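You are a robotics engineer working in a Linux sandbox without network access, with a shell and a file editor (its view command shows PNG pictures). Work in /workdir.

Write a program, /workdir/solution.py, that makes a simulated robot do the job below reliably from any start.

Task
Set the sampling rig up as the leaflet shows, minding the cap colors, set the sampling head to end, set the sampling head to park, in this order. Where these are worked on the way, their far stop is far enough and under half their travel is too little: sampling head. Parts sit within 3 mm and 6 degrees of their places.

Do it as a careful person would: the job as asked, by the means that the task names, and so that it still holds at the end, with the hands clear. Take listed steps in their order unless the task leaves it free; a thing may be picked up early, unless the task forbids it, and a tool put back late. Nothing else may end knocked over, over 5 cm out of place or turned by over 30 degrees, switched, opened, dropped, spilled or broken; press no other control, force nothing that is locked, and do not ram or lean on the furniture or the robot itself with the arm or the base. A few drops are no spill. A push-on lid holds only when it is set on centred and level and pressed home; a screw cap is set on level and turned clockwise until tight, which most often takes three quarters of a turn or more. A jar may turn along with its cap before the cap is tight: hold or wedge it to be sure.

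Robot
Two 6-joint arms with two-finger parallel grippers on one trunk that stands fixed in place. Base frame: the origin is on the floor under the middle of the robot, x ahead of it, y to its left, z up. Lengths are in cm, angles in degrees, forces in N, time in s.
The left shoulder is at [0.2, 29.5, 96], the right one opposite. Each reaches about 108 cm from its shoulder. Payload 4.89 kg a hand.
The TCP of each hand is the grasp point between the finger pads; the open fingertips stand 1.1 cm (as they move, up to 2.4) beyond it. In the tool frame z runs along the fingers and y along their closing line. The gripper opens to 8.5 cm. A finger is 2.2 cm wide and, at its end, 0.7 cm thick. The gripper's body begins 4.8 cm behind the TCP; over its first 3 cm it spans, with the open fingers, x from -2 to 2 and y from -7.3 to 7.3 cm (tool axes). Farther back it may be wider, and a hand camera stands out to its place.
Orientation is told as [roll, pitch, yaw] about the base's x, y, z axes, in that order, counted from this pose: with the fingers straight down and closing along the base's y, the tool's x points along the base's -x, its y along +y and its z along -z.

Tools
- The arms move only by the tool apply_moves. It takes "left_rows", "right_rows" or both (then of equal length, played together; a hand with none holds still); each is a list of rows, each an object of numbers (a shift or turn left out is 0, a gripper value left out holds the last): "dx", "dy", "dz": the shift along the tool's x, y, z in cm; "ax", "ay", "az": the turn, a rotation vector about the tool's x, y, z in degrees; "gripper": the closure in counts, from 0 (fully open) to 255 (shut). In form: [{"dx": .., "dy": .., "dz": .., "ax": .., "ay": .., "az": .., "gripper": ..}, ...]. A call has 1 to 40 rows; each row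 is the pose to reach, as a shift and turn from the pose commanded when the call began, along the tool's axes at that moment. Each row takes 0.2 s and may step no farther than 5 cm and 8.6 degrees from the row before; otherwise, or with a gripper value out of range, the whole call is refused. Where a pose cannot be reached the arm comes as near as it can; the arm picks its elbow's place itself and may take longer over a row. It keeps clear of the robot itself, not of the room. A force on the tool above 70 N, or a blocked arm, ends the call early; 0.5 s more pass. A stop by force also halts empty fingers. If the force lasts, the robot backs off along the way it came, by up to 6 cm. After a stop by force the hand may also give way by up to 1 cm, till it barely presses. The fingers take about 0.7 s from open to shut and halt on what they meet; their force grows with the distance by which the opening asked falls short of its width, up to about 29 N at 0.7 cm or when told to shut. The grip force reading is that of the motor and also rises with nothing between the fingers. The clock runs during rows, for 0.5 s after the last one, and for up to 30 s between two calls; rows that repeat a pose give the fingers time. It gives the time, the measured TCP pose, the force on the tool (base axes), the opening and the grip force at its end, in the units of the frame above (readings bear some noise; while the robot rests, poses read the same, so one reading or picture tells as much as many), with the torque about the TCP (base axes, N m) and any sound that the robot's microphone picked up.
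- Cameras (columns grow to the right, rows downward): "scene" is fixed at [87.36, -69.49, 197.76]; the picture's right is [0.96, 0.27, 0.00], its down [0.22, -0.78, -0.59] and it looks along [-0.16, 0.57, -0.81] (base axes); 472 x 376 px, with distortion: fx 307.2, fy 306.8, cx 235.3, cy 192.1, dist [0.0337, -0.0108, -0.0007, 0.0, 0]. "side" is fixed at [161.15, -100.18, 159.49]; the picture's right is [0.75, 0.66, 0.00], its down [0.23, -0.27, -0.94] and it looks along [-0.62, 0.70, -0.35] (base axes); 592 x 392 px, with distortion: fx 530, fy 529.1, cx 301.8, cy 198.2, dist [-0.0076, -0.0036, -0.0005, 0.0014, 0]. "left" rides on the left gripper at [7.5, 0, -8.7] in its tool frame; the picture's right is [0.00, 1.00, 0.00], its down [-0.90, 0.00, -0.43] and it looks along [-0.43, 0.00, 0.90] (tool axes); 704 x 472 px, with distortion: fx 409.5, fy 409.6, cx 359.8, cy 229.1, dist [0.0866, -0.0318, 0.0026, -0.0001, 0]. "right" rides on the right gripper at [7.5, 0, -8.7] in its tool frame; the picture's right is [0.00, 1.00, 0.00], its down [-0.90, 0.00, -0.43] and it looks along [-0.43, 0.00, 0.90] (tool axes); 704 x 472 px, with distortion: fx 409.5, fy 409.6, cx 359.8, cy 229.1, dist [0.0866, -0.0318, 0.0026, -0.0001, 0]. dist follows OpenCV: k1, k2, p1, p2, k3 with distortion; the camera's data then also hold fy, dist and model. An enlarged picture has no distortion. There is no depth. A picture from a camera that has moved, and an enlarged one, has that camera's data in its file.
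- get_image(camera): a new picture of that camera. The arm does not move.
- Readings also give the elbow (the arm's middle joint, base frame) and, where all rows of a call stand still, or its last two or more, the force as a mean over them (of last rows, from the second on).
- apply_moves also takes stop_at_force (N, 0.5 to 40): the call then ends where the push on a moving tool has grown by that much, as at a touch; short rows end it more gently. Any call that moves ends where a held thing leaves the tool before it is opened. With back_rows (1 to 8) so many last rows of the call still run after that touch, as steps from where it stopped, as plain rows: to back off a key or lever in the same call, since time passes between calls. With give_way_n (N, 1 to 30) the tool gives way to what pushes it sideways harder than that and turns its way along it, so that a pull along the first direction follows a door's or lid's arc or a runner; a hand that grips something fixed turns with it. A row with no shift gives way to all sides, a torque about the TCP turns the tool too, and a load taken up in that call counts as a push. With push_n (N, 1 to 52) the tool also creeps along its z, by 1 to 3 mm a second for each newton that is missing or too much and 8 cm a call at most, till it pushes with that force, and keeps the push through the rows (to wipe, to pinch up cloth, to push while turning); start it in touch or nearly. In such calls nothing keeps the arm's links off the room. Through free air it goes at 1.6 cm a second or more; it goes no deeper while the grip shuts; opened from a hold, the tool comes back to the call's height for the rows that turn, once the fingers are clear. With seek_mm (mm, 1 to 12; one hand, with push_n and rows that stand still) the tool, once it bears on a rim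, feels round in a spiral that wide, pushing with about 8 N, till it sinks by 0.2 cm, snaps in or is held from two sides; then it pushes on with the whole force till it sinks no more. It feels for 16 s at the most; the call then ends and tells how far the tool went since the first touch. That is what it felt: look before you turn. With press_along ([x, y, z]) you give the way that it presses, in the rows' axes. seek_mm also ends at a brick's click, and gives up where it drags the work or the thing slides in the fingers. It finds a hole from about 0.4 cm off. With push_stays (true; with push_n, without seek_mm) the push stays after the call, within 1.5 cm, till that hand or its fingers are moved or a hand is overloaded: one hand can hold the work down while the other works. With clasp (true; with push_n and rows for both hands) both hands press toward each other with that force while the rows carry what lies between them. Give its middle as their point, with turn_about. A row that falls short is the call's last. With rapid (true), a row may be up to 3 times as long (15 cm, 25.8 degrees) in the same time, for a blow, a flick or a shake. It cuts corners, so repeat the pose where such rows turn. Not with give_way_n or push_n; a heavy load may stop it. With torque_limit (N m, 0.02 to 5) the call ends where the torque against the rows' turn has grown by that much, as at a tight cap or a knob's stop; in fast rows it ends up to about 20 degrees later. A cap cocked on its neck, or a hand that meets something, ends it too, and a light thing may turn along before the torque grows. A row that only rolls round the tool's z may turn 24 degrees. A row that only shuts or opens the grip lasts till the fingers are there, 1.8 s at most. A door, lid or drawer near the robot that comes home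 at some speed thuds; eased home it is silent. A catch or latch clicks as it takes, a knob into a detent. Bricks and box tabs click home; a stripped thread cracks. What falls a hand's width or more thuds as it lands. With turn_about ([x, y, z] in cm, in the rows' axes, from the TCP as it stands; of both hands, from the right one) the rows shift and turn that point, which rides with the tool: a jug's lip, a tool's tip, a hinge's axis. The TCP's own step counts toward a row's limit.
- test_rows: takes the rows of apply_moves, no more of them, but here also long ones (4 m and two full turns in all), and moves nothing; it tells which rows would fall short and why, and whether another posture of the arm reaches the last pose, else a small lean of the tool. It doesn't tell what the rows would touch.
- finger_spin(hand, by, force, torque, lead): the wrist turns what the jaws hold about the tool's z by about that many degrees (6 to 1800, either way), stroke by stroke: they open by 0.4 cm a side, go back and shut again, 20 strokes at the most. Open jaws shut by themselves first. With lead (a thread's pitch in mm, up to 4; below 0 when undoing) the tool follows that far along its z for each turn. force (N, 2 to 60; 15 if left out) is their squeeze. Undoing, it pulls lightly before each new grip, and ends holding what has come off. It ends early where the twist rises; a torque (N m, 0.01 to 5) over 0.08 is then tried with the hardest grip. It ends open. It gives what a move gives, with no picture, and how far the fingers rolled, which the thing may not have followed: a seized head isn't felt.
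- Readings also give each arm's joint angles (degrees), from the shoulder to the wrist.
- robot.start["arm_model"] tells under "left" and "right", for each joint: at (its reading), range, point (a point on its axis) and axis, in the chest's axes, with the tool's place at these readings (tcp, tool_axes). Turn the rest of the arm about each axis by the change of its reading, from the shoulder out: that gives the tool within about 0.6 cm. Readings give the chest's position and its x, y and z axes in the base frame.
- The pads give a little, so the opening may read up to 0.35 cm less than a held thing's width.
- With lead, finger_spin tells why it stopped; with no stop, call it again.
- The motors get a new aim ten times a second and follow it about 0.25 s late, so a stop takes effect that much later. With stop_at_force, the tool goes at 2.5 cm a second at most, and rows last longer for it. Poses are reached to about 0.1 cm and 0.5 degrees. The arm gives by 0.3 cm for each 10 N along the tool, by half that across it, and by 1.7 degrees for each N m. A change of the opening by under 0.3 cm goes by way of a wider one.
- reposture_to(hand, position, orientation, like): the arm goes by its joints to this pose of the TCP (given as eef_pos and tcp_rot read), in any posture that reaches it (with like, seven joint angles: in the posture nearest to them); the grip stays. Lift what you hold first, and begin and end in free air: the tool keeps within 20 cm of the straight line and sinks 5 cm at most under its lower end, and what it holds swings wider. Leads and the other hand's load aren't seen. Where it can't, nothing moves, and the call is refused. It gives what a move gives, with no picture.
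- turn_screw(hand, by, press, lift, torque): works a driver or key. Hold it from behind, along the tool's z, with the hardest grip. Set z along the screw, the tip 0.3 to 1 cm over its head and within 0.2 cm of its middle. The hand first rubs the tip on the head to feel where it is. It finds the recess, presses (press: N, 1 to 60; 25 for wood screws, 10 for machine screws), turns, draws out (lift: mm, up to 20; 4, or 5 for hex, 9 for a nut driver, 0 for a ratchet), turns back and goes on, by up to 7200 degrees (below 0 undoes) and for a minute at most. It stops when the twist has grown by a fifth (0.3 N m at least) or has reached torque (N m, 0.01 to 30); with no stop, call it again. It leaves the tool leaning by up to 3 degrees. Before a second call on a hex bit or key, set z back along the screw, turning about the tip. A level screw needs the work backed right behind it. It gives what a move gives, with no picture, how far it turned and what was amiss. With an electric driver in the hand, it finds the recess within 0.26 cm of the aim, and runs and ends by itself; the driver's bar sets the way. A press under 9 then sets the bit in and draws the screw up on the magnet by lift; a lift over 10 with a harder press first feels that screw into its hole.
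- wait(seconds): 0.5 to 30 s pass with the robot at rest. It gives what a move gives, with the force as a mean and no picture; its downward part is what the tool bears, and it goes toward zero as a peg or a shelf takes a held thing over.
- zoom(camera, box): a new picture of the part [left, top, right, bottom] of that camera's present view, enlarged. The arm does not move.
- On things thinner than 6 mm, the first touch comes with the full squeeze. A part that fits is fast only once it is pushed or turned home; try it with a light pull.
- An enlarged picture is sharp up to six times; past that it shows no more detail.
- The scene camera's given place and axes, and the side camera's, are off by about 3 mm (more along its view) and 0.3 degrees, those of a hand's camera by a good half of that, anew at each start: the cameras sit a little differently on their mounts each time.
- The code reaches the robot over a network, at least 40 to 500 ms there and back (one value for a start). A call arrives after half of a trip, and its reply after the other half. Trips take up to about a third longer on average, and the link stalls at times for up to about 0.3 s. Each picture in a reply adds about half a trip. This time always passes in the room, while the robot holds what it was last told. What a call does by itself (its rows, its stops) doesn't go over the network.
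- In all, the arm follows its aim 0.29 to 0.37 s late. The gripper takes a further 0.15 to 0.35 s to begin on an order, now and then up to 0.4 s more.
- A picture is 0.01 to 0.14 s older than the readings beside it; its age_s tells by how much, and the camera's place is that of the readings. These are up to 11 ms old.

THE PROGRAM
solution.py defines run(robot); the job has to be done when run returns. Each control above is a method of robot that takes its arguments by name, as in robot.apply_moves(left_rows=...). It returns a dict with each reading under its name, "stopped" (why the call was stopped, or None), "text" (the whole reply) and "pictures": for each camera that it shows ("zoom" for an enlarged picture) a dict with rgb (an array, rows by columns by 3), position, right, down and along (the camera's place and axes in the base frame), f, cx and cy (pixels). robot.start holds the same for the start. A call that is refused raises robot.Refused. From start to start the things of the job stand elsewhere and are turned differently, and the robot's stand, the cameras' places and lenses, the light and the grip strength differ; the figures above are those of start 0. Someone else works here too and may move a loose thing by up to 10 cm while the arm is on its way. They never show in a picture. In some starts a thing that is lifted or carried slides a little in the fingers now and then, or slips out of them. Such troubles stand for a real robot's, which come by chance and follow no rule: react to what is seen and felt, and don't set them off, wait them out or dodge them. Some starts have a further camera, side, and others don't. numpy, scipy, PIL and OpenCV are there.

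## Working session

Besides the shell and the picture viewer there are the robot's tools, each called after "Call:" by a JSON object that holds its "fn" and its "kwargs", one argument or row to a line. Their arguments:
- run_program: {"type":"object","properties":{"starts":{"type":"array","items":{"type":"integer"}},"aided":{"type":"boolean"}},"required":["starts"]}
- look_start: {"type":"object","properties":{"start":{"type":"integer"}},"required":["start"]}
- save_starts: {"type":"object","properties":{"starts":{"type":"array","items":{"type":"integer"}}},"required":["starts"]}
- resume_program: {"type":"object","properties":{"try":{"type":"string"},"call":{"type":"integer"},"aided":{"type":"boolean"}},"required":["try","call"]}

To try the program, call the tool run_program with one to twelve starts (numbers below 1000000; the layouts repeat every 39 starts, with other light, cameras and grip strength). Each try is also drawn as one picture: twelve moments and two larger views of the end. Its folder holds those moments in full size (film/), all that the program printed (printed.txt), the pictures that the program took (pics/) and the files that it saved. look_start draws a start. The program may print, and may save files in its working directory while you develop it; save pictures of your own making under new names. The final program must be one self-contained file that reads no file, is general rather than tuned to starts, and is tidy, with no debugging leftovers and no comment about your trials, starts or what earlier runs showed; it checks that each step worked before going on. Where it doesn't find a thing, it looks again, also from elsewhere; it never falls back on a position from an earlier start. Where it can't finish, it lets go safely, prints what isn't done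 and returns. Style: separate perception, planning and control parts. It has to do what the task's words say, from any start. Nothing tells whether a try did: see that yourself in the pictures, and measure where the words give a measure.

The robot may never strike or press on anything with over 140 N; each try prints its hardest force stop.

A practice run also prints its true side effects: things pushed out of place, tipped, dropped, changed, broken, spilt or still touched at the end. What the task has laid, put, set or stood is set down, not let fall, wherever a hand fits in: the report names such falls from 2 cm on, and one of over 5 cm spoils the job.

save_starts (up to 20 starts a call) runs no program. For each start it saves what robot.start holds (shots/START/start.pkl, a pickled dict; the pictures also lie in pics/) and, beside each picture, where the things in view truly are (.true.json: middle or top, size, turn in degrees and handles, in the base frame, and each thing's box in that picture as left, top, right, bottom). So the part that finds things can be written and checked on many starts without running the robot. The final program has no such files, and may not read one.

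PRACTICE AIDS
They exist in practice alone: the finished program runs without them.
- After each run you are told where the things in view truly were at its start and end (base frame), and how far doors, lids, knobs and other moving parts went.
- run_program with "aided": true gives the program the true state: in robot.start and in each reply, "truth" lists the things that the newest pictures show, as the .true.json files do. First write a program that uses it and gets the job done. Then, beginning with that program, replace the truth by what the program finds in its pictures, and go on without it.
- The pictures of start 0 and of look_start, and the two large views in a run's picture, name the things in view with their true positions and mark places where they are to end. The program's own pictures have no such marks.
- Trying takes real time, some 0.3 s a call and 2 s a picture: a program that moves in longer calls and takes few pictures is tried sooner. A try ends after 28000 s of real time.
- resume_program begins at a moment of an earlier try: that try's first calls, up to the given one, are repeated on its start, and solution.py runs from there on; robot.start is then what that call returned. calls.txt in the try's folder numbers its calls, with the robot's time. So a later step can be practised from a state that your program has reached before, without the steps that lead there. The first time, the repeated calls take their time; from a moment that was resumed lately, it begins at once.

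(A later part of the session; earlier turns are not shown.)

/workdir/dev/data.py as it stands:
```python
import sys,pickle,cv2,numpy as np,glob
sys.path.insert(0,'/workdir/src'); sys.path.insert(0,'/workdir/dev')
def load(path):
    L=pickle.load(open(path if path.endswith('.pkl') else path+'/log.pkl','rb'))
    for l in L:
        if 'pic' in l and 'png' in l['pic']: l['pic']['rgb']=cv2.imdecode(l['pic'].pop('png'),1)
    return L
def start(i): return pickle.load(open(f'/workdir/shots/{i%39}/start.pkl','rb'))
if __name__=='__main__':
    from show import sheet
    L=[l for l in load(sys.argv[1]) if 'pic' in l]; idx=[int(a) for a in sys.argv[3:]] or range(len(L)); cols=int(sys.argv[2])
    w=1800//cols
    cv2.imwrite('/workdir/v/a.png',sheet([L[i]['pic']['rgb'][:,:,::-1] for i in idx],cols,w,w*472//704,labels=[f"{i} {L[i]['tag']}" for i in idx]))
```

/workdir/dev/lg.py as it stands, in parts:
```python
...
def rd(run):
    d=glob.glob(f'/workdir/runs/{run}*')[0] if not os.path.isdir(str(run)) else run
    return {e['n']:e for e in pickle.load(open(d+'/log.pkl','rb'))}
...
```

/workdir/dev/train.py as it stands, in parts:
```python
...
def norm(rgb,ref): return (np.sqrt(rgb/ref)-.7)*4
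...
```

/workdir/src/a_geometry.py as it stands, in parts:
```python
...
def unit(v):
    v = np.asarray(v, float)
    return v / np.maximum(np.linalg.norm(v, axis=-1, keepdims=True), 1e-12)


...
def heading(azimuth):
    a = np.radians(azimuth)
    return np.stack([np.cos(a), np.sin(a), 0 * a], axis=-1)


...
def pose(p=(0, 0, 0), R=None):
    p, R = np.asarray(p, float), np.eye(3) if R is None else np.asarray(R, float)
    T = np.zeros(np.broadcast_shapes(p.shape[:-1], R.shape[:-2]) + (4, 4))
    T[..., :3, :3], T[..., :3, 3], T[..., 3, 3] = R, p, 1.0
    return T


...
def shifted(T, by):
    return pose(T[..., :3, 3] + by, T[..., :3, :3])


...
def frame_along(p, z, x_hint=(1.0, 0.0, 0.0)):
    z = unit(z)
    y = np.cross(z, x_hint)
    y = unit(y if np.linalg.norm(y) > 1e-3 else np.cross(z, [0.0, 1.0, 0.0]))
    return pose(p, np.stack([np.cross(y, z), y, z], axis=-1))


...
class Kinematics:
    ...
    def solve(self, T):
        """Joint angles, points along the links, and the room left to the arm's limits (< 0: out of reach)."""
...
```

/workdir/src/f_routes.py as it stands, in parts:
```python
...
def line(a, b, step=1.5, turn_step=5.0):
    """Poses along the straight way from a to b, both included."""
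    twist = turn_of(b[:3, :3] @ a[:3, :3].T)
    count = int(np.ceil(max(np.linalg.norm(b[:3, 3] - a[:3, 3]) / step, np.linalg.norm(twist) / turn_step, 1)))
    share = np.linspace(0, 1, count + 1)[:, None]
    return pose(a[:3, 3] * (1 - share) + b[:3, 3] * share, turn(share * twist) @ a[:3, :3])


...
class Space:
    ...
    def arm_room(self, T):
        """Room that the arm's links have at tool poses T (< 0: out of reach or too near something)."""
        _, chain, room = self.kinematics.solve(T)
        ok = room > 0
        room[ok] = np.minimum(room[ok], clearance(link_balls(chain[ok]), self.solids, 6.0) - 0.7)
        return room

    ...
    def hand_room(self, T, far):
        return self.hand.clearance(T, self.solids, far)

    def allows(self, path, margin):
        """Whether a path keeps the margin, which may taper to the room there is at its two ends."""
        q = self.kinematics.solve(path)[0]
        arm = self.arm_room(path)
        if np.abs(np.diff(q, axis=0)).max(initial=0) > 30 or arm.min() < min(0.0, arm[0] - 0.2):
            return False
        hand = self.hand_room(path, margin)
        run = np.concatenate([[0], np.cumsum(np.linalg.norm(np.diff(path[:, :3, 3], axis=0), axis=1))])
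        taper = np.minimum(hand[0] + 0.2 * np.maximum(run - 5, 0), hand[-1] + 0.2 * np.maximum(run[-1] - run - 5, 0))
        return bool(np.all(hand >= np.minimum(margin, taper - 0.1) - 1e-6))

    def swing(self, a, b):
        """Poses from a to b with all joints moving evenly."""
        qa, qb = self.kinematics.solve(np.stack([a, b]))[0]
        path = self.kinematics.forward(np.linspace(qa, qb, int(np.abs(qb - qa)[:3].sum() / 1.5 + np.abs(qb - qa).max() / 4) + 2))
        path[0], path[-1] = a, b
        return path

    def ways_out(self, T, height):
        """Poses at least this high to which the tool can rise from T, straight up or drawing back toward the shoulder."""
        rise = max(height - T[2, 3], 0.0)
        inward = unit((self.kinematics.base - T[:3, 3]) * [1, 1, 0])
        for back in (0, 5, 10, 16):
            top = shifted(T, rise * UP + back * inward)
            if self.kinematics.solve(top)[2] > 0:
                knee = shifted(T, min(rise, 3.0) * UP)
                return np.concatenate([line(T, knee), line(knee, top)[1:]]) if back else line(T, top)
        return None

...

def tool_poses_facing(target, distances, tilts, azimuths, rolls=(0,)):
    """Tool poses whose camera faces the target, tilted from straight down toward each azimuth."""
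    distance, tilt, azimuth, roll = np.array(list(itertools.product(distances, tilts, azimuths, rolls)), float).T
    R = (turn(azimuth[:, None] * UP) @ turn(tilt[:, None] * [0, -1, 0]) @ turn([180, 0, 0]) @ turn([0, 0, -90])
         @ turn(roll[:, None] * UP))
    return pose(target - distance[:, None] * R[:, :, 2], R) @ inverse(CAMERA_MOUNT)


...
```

```bash
cd /workdir; python3 - <<'E'
def sub(f,a,b,n=1):
    s=open(f).read(); assert a in s,(f,a); open(f,'w').write(s.replace(a,b,n))
s=open('src/f_routes.py').read()
a=s.index('    def allows(self'); b=s.index('    def swing(')
s=s[:a]+'''    def allows(self, path, margin):
        """Whether a path keeps the margin, which may taper to the room there is at its two ends."""
        q = self.kinematics.solve(path)[0]
        arm = self.arm_room(path)
        if np.abs(np.diff(q, axis=0)).max(initial=0) > 30 or arm.min() < min(0.0, arm[0] - 0.2):
            return False
        hand = self.hand_room(path, margin)
        run = np.concatenate([[0], np.cumsum(np.linalg.norm(np.diff(path[:, :3, 3], axis=0), axis=1))])
        taper = np.minimum(hand[0] + 0.2 * np.maximum(run - 5, 0), hand[-1] + 0.2 * np.maximum(run[-1] - run - 5, 0))
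        return bool(np.all(hand >= np.minimum(margin, taper - 0.1) - 1e-6))

    def sidestep(self, T, margin):
        """The way from T to the nearest pose from which the hand can rise past everything."""
        steps = [reach * heading(azimuth) + rise * UP
                 for reach, rise in ((1.5, 1), (3, 1.5), (6, 2), (3, -0.3)) for azimuth in range(0, 360, 45)]
        for step in [0 * UP, *steps]:
            aside = shifted(T, step)
            rise = line(aside, shifted(aside, 16 * UP))
            rise = rise[np.cumprod(self.kinematics.solve(rise)[2] > 0) > 0]
            if len(rise) > 2 and self.allows(np.concatenate([line(T, aside, 0.7), rise[1:]]), margin):
                return line(T, aside, 0.7) if step.any() else T[None]
        return T[None]

'''+s[b:]
a=s.index('    def ways_out(self'); b=s.index('def tool_poses_facing')
s=s[:a]+'''    def way_out(self, start, height):
        """A path carried on till it is at least this high, straight up or drawing back toward the shoulder."""
        T = start[-1]
        rise = max(height - T[2, 3], 0.0)
        inward = unit((self.kinematics.base - T[:3, 3]) * [1, 1, 0])
        for back in (0, 5, 10, 16):
            top = shifted(T, rise * UP + back * inward)
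            if self.kinematics.solve(top)[2] > 0:
                knee = shifted(T, min(rise, 3.0) * UP)
                return np.concatenate([start, line(T, knee)[1:], line(knee, top)[1:]])
        return None

    def route(self, a, b, floor, margin):
        """A free path between two tool poses, as low as may be; None if there is none."""
        start, end, tried = self.sidestep(a, margin), self.sidestep(b, margin), set()
        for height in floor + np.array([0, 9, 12, 16, 21, 26, 31, 37, 44]):
            key = (max(height, a[2, 3]), max(height, b[2, 3]))
            rise, fall = self.way_out(start, height), self.way_out(end, height)
            if key in tried or rise is None or fall is None:
                continue
            tried.add(key)
            for middle in (line(rise[-1], fall[-1]), self.swing(rise[-1], fall[-1])):
                path = np.concatenate([rise, middle[1:], fall[-2::-1]])
                if self.allows(path, margin):
                    return path
        return self.detour(start, end, floor, margin)

    def detour(self, start, end, floor, margin):
        """A free path between the ends of two short ones, by way of poses drawn in toward the shoulder."""
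        for height, reach in itertools.product((12, 22, 32, 40), (42, 52, 34)):
            rise, fall = self.way_out(start, floor + height), self.way_out(end, floor + height)
            if rise is None or fall is None:
                continue
            legs = [rise]
            for top in (rise[-1], fall[-1]):
                out = unit((top[:3, 3] - self.kinematics.base) * [1, 1, 0])
                drawn_in = pose(self.kinematics.base * [1, 1, 0] + reach * out + (floor + 36) * UP,
                                frame_along((0, 0, 0), -UP, top[:3, 0])[:3, :3])
                legs.append(self.swing(legs[-1][-1], drawn_in)[1:])
            path = np.concatenate(legs + [self.swing(legs[-1][-1], fall[-1])[1:], fall[-2::-1]])
            if self.allows(path, margin):
                return path
        return None


'''+s[b:]
open('src/f_routes.py','w').write(s)
E
(python3 dev/p1.py 2 > /tmp/a.txt 2>&1 &  python3 dev/p1.py 34 > /tmp/b.txt 2>&1; wait); cat /tmp/a.txt /tmp/b.txt
python3 - <<'E'
import sys; sys.path[:0]=['/workdir/src','/workdir/dev']
from lg import *
L=rd('015_start18')
e=[e for e in L.values() if 'pic' in e and e['load']][5]
print(e['n'],e['load'][0]); 
for t in e['truth']: print(t)
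E
cat dev/label.py; cat dev/train.py | head -120
```

```text
2 bloL15/15:1 bluR0/0:0 redR0/0:0 whiR0/0:0 greR0/0:0 yelR0/0:0 oraR33/60:3 creR0/0:0 rinR25/75:8 rinR15/15:0 syrR15/15:2 | slide ('l', 30, np.float64(32.9)) 14 s
34 bloL15/15:1 bluR0/0:0 redR0/0:0 whiR0/0:0 greL0/0:0 yelR15/15:1 oraR36/60:8 creR0/0:0 rinR15/75:5 rinR30/30:1 syrR30/30:3 | slide ('l', 15, np.float64(32.9)) 17 s
51 blue vial
{'name': 'sampling rig stage', 'centre': [54.5, 17.5, 99.4], 'size': [46.0, 20.0, 17.5], 'yaw': -90.0, 'tilt': 0, 'foot_top_z': [90.7, 108.2]}
{'name': 'five-well block', 'centre': [50.5, 5.7, 93.4], 'size': [15.0, 4.0, 2.6], 'yaw': -90.0, 'tilt': 0, 'foot_top_z': [92.1, 94.7]}
{'name': 'green-capped screening vial', 'centre': [64.4, -15.5, 93.0], 'size': [1.5, 1.5, 4.7], 'yaw': -105.0, 'tilt': 0, 'foot_top_z': [90.7, 95.4]}
{'name': 'white-capped screening vial', 'centre': [40.9, 10.9, 93.0], 'size': [1.5, 1.5, 4.7], 'yaw': 176.0, 'tilt': 0, 'foot_top_z': [90.7, 95.4]}
{'name': 'yellow-capped screening vial', 'centre': [62.4, -31.9, 93.0], 'size': [1.5, 1.5, 4.7], 'yaw': 131.0, 'tilt': 0, 'foot_top_z': [90.7, 95.4]}
{'name': 'red-capped screening vial', 'centre': [42.6, -37.2, 93.0], 'size': [1.5, 1.5, 4.7], 'yaw': -86.0, 'tilt': 0, 'foot_top_z': [90.7, 95.4]}
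{'name': 'blue-capped screening vial', 'centre': [50.5, 11.4, 98.4], 'size': [1.5, 1.5, 4.7], 'yaw': -70.0, 'tilt': 0, 'foot_top_z': [96.0, 100.7]}
{'name': 'black-capped rinse vial', 'centre': [41.1, -28.6, 93.8], 'size': [2.8, 2.8, 6.2], 'yaw': 159.0, 'tilt': 0, 'foot_top_z': [90.7, 96.9]}
{'name': 'black-capped rinse vial', 'centre': [50.3, -37.8, 93.8], 'size': [2.8, 2.8, 6.2], 'yaw': -141.0, 'tilt': 0, 'foot_top_z': [90.7, 96.9]}
{'name': 'cream wash cup', 'centre': [54.0, -32.6, 93.1], 'size': [3.2, 3.2, 4.2], 'yaw': 102.0, 'tilt': 14, 'foot_top_z': [90.6, 95.6]}
{'name': 'orange waste cup', 'centre': [60.8, -36.4, 92.8], 'size': [3.2, 3.2, 4.2], 'yaw': 176.0, 'tilt': 0, 'foot_top_z': [90.7, 94.9]}
{'name': 'sampling syringe', 'centre': [59.1, -28.3, 97.8], 'size': [2.2, 2.2, 12.7], 'yaw': -90.0, 'tilt': 0, 'foot_top_z': [91.5, 104.2]}
{'name': 'sampling head', 'centre': [55.2, 33.7, 106.9], 'handles': [[62.5, 33.7, 110.8]], 'moves': 'slides', 'axis': [0.0, -1.0, 0.0], 'now': 0.0, 'shut_open': [0.0, 32.4]}
{'name': 'open vial', 'centre': [81.0, 13.5, 96.5], 'size': [1.2, 1.2, 3.2], 'yaw': -90.0, 'tilt': 0, 'foot_top_z': [94.9, 98.1]}
{'name': 'rig parts board', 'centre': [52.5, -19.5, 96.0], 'size': [23.0, 20.0, 10.6], 'yaw': -90.0, 'tilt': 0, 'foot_top_z': [90.7, 101.3]}
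{'name': 'open vial', 'centre': [83.7, 13.5, 96.5], 'size': [1.2, 1.2, 3.2], 'yaw': -90.0, 'tilt': 0, 'foot_top_z': [94.9, 98.1]}
from gt import *
IGN=255
def scene_solids(stage,board,travel=0.):
    head=stage@pose([0,HEAD_PARK-travel,HEAD_HEIGHT])
    thin=[box('g',(7,9),(-22.5,22.5),(13.8,16.1))]+GANTRY[1:]
    return [s.carried(stage) for s in [PLATE]+thin+RINGS+STOPS]+[s.carried(head) for s in HEAD_SOLIDS]+[s.carried(board) for s in [BOARD,SLEEVE]+BOARD_RACKS]+[s.carried(board@LEAFLET_BY_BOARD) for s in LEAFLET_SOLIDS[:1]]
def render(v,items,unknown=()):
    H,W=v.rgb.shape[:2]; lab=np.zeros((H,W),'u1'); Z=np.full((H,W),np.inf,'f4')
    rays=v.rays(np.stack(np.meshgrid(np.arange(W),np.arange(H)),-1))
    for s,c in items:
        C=s.corners(); z=(C-v.eye)@v.T[:3,2]
        if z.max()<1: continue
        uv=v.project(C); a=np.clip(np.floor(uv.min(0)-1),0,[W,H]).astype(int); b=np.clip(np.ceil(uv.max(0)+2),0,[W,H]).astype(int)
        if z.min()<1: a,b=(0,0),(W,H)
        sl=np.s_[a[1]:b[1],a[0]:b[0]]
        if c==0:
            m=lab[sl]>0
            if not m.any(): continue
            t=np.full(m.shape,np.inf); t[m]=s.entry(v.eye,rays[sl][m])
        else:
            if rays[sl].size==0: continue
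            t=s.entry(v.eye,rays[sl])
        m=t<Z[sl]; Z[sl][m]=t[m]; lab[sl][m]=c
    for c,r in unknown:
        d=c-v.eye; m=(rays@d>0)&(d@d-(rays@d)**2<r*r); lab[m]=IGN
    f=v.fingers
    if v.gap>7: f=cv2.dilate(f.astype('u1'),np.ones((int(5*v.f/409),)*2,'u1'))>0
    lab[f&(lab>0)]=IGN
    return lab
def items_of(parts): return [(s.carried(T),CLASSES.index(s.name)) for k,T in parts for s in KINDS[k].sections]
PAL=np.array([(0,0,0),(0,0,255),(0,255,255),(0,255,0),(255,0,0),(255,255,255),(0,140,140),(255,0,255),(255,200,100),(150,220,255),(0,120,255),(120,0,120),(180,180,180),(80,80,255),(100,255,180),(255,120,200),(200,255,0),(0,0,160),(128,255,128)]+[(90,90,90)]*237,'u1')
def overlay(rgb,lab,a=.45):
    im=rgb[:,:,::-1].copy(); m=lab>0; im[m]=(im[m]*(1-a)+PAL[lab[m]]*a).astype('u1'); return im
def save(name,v,lab,scale):
    cv2.imwrite(f'data/set/{name}_{scale:.1f}.png',np.dstack([v.rgb,lab]),[cv2.IMWRITE_PNG_COMPRESSION,1])
if __name__=='__main__':
    os.makedirs('data/set',exist_ok=True); ims=[]
    for r in sys.argv[1:]:
        n=os.path.basename(r)
        for f in glob.glob(f'data/set/{n}_*'): os.remove(f)
        V,cal=views_of(r,('part','part zoom','survey','stage','head')); d=cal['stage'][:3,3]-cal['true_stage'][:3,3]
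        P=true_parts(V); board=shifted(cal['true_board'],d)
        if os.path.exists(f'data/{n}.parts'): parts=pickle.load(open(f'data/{n}.parts','rb')); unk=[]
        else:
            parts=[(p['kind'],shifted(p['T'],d)) for p in P if p['tilt']<=1]
            unk=[(np.array(p['truth']['centre']),np.hypot(*p['truth']['size'][::2])/2+.2) for p in P if p['tilt']>1]
        assert len(P)==11,(r,len(P))
        items=items_of(parts)+[(box('plug',(13.3,14.5),(-13.7,-10.9),(0,.65)).carried(board),CLASSES.index('plug'))]+[(s,0) for s in scene_solids(cal['stage'],board)]
        for i,v in enumerate(V):
            lab=render(v,items,unk); ok=(lab>0)&(lab<IGN)
            if ok.sum()<1500 and i%3: continue
            seen=[v.scale_at(apply(T,[0,0,2.])) for k,T in parts if v.inside(v.project(apply(T,[0,0,2.])))]
            save(f'{n}_{i}',v,lab,np.median(seen) if seen else v.f/30)
            if i%4==3 and len(ims)<9: ims.append(overlay(v.rgb,lab))
    cv2.imwrite('v/a.png',sheet(ims,3,600,402))
import os
os.environ['OPENBLAS_NUM_THREADS']='1'
import sys,glob,time,pickle,ctypes,numpy as np,cv2,multiprocessing as mp
cv2.setNumThreads(0)
lib=ctypes.CDLL(glob.glob(os.path.dirname(np.__file__)+'/../numpy.libs/libscipy_openblas*')[0]); G=lib.scipy_cblas_sgemm64_
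i64,f32,vp=ctypes.c_int64,ctypes.c_float,ctypes.c_void_p
G.argtypes=[ctypes.c_int]*3+[i64]*3+[f32,vp,i64,vp,i64,f32,vp,i64]; G.restype=None
F=np.float32; NC=19
def gemm(ta,M,N,K,a,lda,b,ldb,beta,c,ldc): G(101,112 if ta else 111,111,M,N,K,1.,a,lda,b,ldb,beta,c,ldc)
# activations: (B,H+2,W+2,C) with zero border
def zb(y): y[:,0]=0;y[:,-1]=0;y[:,:,0]=0;y[:,:,-1]=0; return y
CH=384
def conv(x,w,y):  # y += conv(x)
    B,H,W,C=x.shape; D=w.shape[-1]; n0=W+1; n1=B*H*W-W-1; X,Y,Wp=x.ctypes.data,y.ctypes.data,w.ctypes.data
    for s in range(n0,n1,3*CH):
        e=min(s+3*CH,n1)
        for p in range(3):
            M=(e-s-p+2)//3
            if M<=0: continue
            for dy in range(3): gemm(0,M,D,3*C,X+4*C*(s+p+(dy-1)*W-1),3*C,Wp+4*dy*3*C*D,D,1.,Y+4*D*(s+p),3*D)
    return zb(y)
def convw(x,g):
    B,H,W,C=x.shape; D=g.shape[-1]; n0=W+1; n1=B*H*W-W-1; dw=np.zeros((3,3,C,D),F); X,Y,Wp=x.ctypes.data,g.ctypes.data,dw.ctypes.data
    for s in range(n0,n1,3*CH):
        e=min(s+3*CH,n1)
        for p in range(3):
            M=(e-s-p+2)//3
            if M<=0: continue
            for dy in range(3): gemm(1,3*C,D,M,X+4*C*(s+p+(dy-1)*W-1),3*C,Y+4*D*(s+p),3*D,1.,Wp+4*dy*3*C*D,D)
    return dw
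def pad(x):
    B,H,W,C=x.shape; y=np.empty((B,H+2,W+2,C),F); y[:,1:-1,1:-1]=x; return zb(y)
def s2d(x):
    B,H,W,C=x.shape; return x.reshape(B,H//2,2,W//2,2*C).transpose(0,1,3,2,4).reshape(B,H//2,W//2,4*C)
def d2s(x):
    B,H,W,C=x.shape; return x.reshape(B,H,W,2,C//2).transpose(0,1,3,2,4).reshape(B,2*H,2*W,C//4)
def mm(x,w): return (x.reshape(-1,x.shape[-1])@w).reshape(x.shape[:-1]+(w.shape[-1],))
def tm(x,g): return x.reshape(-1,x.shape[-1]).T@g.reshape(-1,g.shape[-1])
def csum(g): g=g.reshape(-1,g.shape[-1]); return np.ones(len(g),F)@g
# layers: down = fold 2x2 + 1x1; conv = 3x3; up = 1x1 + unfold + skip
LAYERS=[('down',3,16),('conv',16,16),('down',16,32),('conv',32,32),('down',32,32),('conv',32,32),('down',32,32),('conv',32,32),('conv',32,32),
        ('up',32,32),('conv',32,32),('up',32,32),('conv',32,32),('up',32,16),('conv',16,32),('out',32,NC)]
def init(rng):
    P=[]
    for k,a,b in LAYERS:
        if k=='down': w=rng.normal(0,(2/(4*a))**.5,(4*a,b))
        elif k=='conv': w=rng.normal(0,((.5 if a==b else 2)/(9*a))**.5,(3,3,a,b))
        elif k=='up': w=np.tile(rng.normal(0,(.5/a)**.5,(a,b)),(1,4))
        else: w=rng.normal(0,.02,(a,b))
        bb=np.zeros(w.shape[-1])
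        if k=='out': bb[0]=3
        P+=[w.astype(F),bb.astype(F)]
    return P
def forward(P,x):
    x=pad(x); T=[]; skips=[]
    for i,(k,a,b) in enumerate(LAYERS):
        w,bb=P[2*i],P[2*i+1]
        if k=='down':
            skips.append(x); u=s2d(x[:,1:-1,1:-1]); y=mm(u,w); y+=bb; y=pad(np.maximum(y,0,out=y)); T.append((u,y))
        elif k=='conv':
            y=x+bb if a==b else np.broadcast_to(bb,x.shape[:3]+(b,)).copy(); conv(x,w,y); np.maximum(y,0,out=y); T.append((x,y))
        elif k=='up':
            u=np.ascontiguousarray(x[:,1:-1,1:-1]); y=mm(u,w); y+=bb; y=pad(d2s(y)); y+=skips.pop(); T.append((u,y))
        else:
            u=x; y=(w.T@u.reshape(-1,a).T+bb[:,None]); T.append((u,y))
        x=y
    return x,T
def backward(P,T,g):
    D=[None]*len(P); sk=[]
    for i in range(len(LAYERS)-1,-1,-1):
        k,a,b=LAYERS[i]; w=P[2*i]; u,y=T[i]
        if k=='out': D[2*i]=(g@u.reshape(-1,a)).T; D[2*i+1]=g.sum(1); g=(g.T@w.T).reshape(u.shape)
        elif k=='conv':
            g*=y>0; D[2*i]=convw(u,g); D[2*i+1]=csum(g)
            g=conv(g,np.ascontiguousarray(w[::-1,::-1].transpose(0,1,3,2)),g.copy() if a==b else np.zeros(u.shape,F))
        elif k=='up':
            sk.append(g); h=s2d(g[:,1:-1,1:-1]); D[2*i]=tm(u,h); D[2*i+1]=csum(h); g=pad(mm(h,w.T))
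        else:
            g*=y>0; h=np.ascontiguousarray(g[:,1:-1,1:-1]); D[2*i]=tm(u,h); D[2*i+1]=csum(h)
            if i: g=pad(d2s(mm(h,w.T))); g+=sk.pop()
    return D
def norm(rgb,ref): return (np.sqrt(rgb/ref)-.7)*4
def ref_of(rgb): return float(np.percentile(rgb[::4,::4],85))+10
def load_set(files):
    mem=np.lib.format.open_memmap('/workdir/data/mem.npy','w+','u1',(len(files),474,704,4)); meta=[]; rng=np.random.default_rng(0)
    for i,f in enumerate(files):
        im=cv2.imread(f,cv2.IMREAD_UNCHANGED); h,w=min(im.shape[0],474),min(im.shape[1],704); mem[i,:h,:w]=im[:h,:w]; mem[i,h:,:,3]=255; mem[i,:,w:,3]=255
        lab=mem[i,:,:,3]; pts={}
        for c in np.unique(lab):
            if 0<c<255:
                p=np.argwhere(lab==c)
                if len(p)>25: pts[int(c)]=p[rng.integers(len(p),size=24)][:,::-1].astype('i2')
        meta.append((float(f[:-4].split('_')[-1]),ref_of(im[...,:3]),pts))
    mem.flush(); return mem,meta
S=128
WEIGHT=np.array([0,1,1,1,1,1.6,3,1.5,2,1.5,.8,.5,1.5,1,1,.3,.7,.3,.4])
def crop(mem,meta,by,rng,hard):
    u=rng.random()
    if u<.12: i=rng.integers(len(meta)); c=rng.random(2)*[704,472]
    elif u<.27 and hard: i,c=hard[rng.integers(len(hard))]; c=c+rng.normal(0,10,2)
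    else:
        k=rng.choice(NC,p=by['p']); i=by[k][rng.integers(len(by[k]))]; c=meta[i][2][k][rng.integers(24)]+rng.normal(0,14,2)
    sc,ref,_=meta[i]; s=np.exp(rng.normal(0,.22)); s=np.clip(s,9/sc,29/sc); s=min(s,1.5)
    a=rng.random()*2*np.pi; A=np.array([[np.cos(a),-np.sin(a)],[np.sin(a),np.cos(a)]])@np.diag([1 if rng.random()<.5 else -1,np.exp(rng.normal(0,.05))])/s
    r=int(S*.75/s)+3; c=np.clip(c,[30,30],[674,442]); x0,y0=max(int(c[0])-r,0),max(int(c[1])-r,0); src=np.array(mem[i,y0:int(c[1])+r,x0:int(c[0])+r])
    M=np.c_[A,c-[x0,y0]-A@[S/2,S/2]]; rgb=np.ascontiguousarray(src[...,:3])
    if s<.8: rgb=cv2.GaussianBlur(rgb,(0,0),.4/s)
    x=cv2.warpAffine(rgb,M,(S,S),flags=cv2.INTER_LINEAR|cv2.WARP_INVERSE_MAP,borderMode=cv2.BORDER_REPLICATE).astype(F)
    y=cv2.warpAffine(np.ascontiguousarray(src[...,3]),M,(S,S),flags=cv2.INTER_NEAREST|cv2.WARP_INVERSE_MAP,borderValue=255)
    u=rng.random()
    if u<.25: x=cv2.GaussianBlur(x,(0,0),rng.uniform(.4,1.1))
    elif u<.55: x+=(x-cv2.GaussianBlur(x,(0,0),.8))*F(rng.uniform(0,1.5))
    sat=np.exp(rng.normal(0,.13)); g=np.exp(rng.normal(0,.055,3)+rng.normal(0,.035)*np.array([1,0,-1]))*np.exp(rng.normal(0,.17))
    x=cv2.transform(x,(np.diag(g)@(sat*np.eye(3)+(1-sat)/3)/ref).astype(F))
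    if rng.random()<.6: n=np.empty_like(x); cv2.randn(n,(0,0,0),(rng.uniform(0,.02),)*3); x+=n
    x=cv2.pow(np.clip(x,1e-3,255/ref*rng.uniform(1,1.2),out=x),.5*np.exp(rng.normal(0,.1)))
    return (x-F(.7))*F(4),y,(i,M,x0,y0)
def grad(P,mem,meta,by,rng,B,hard):
    X,Y,I=zip(*[crop(mem,meta,by,rng,hard) for _ in range(B)]); X=np.array(X); Y=np.array(Y)
    z,T=forward(P,X); h=S//2
```

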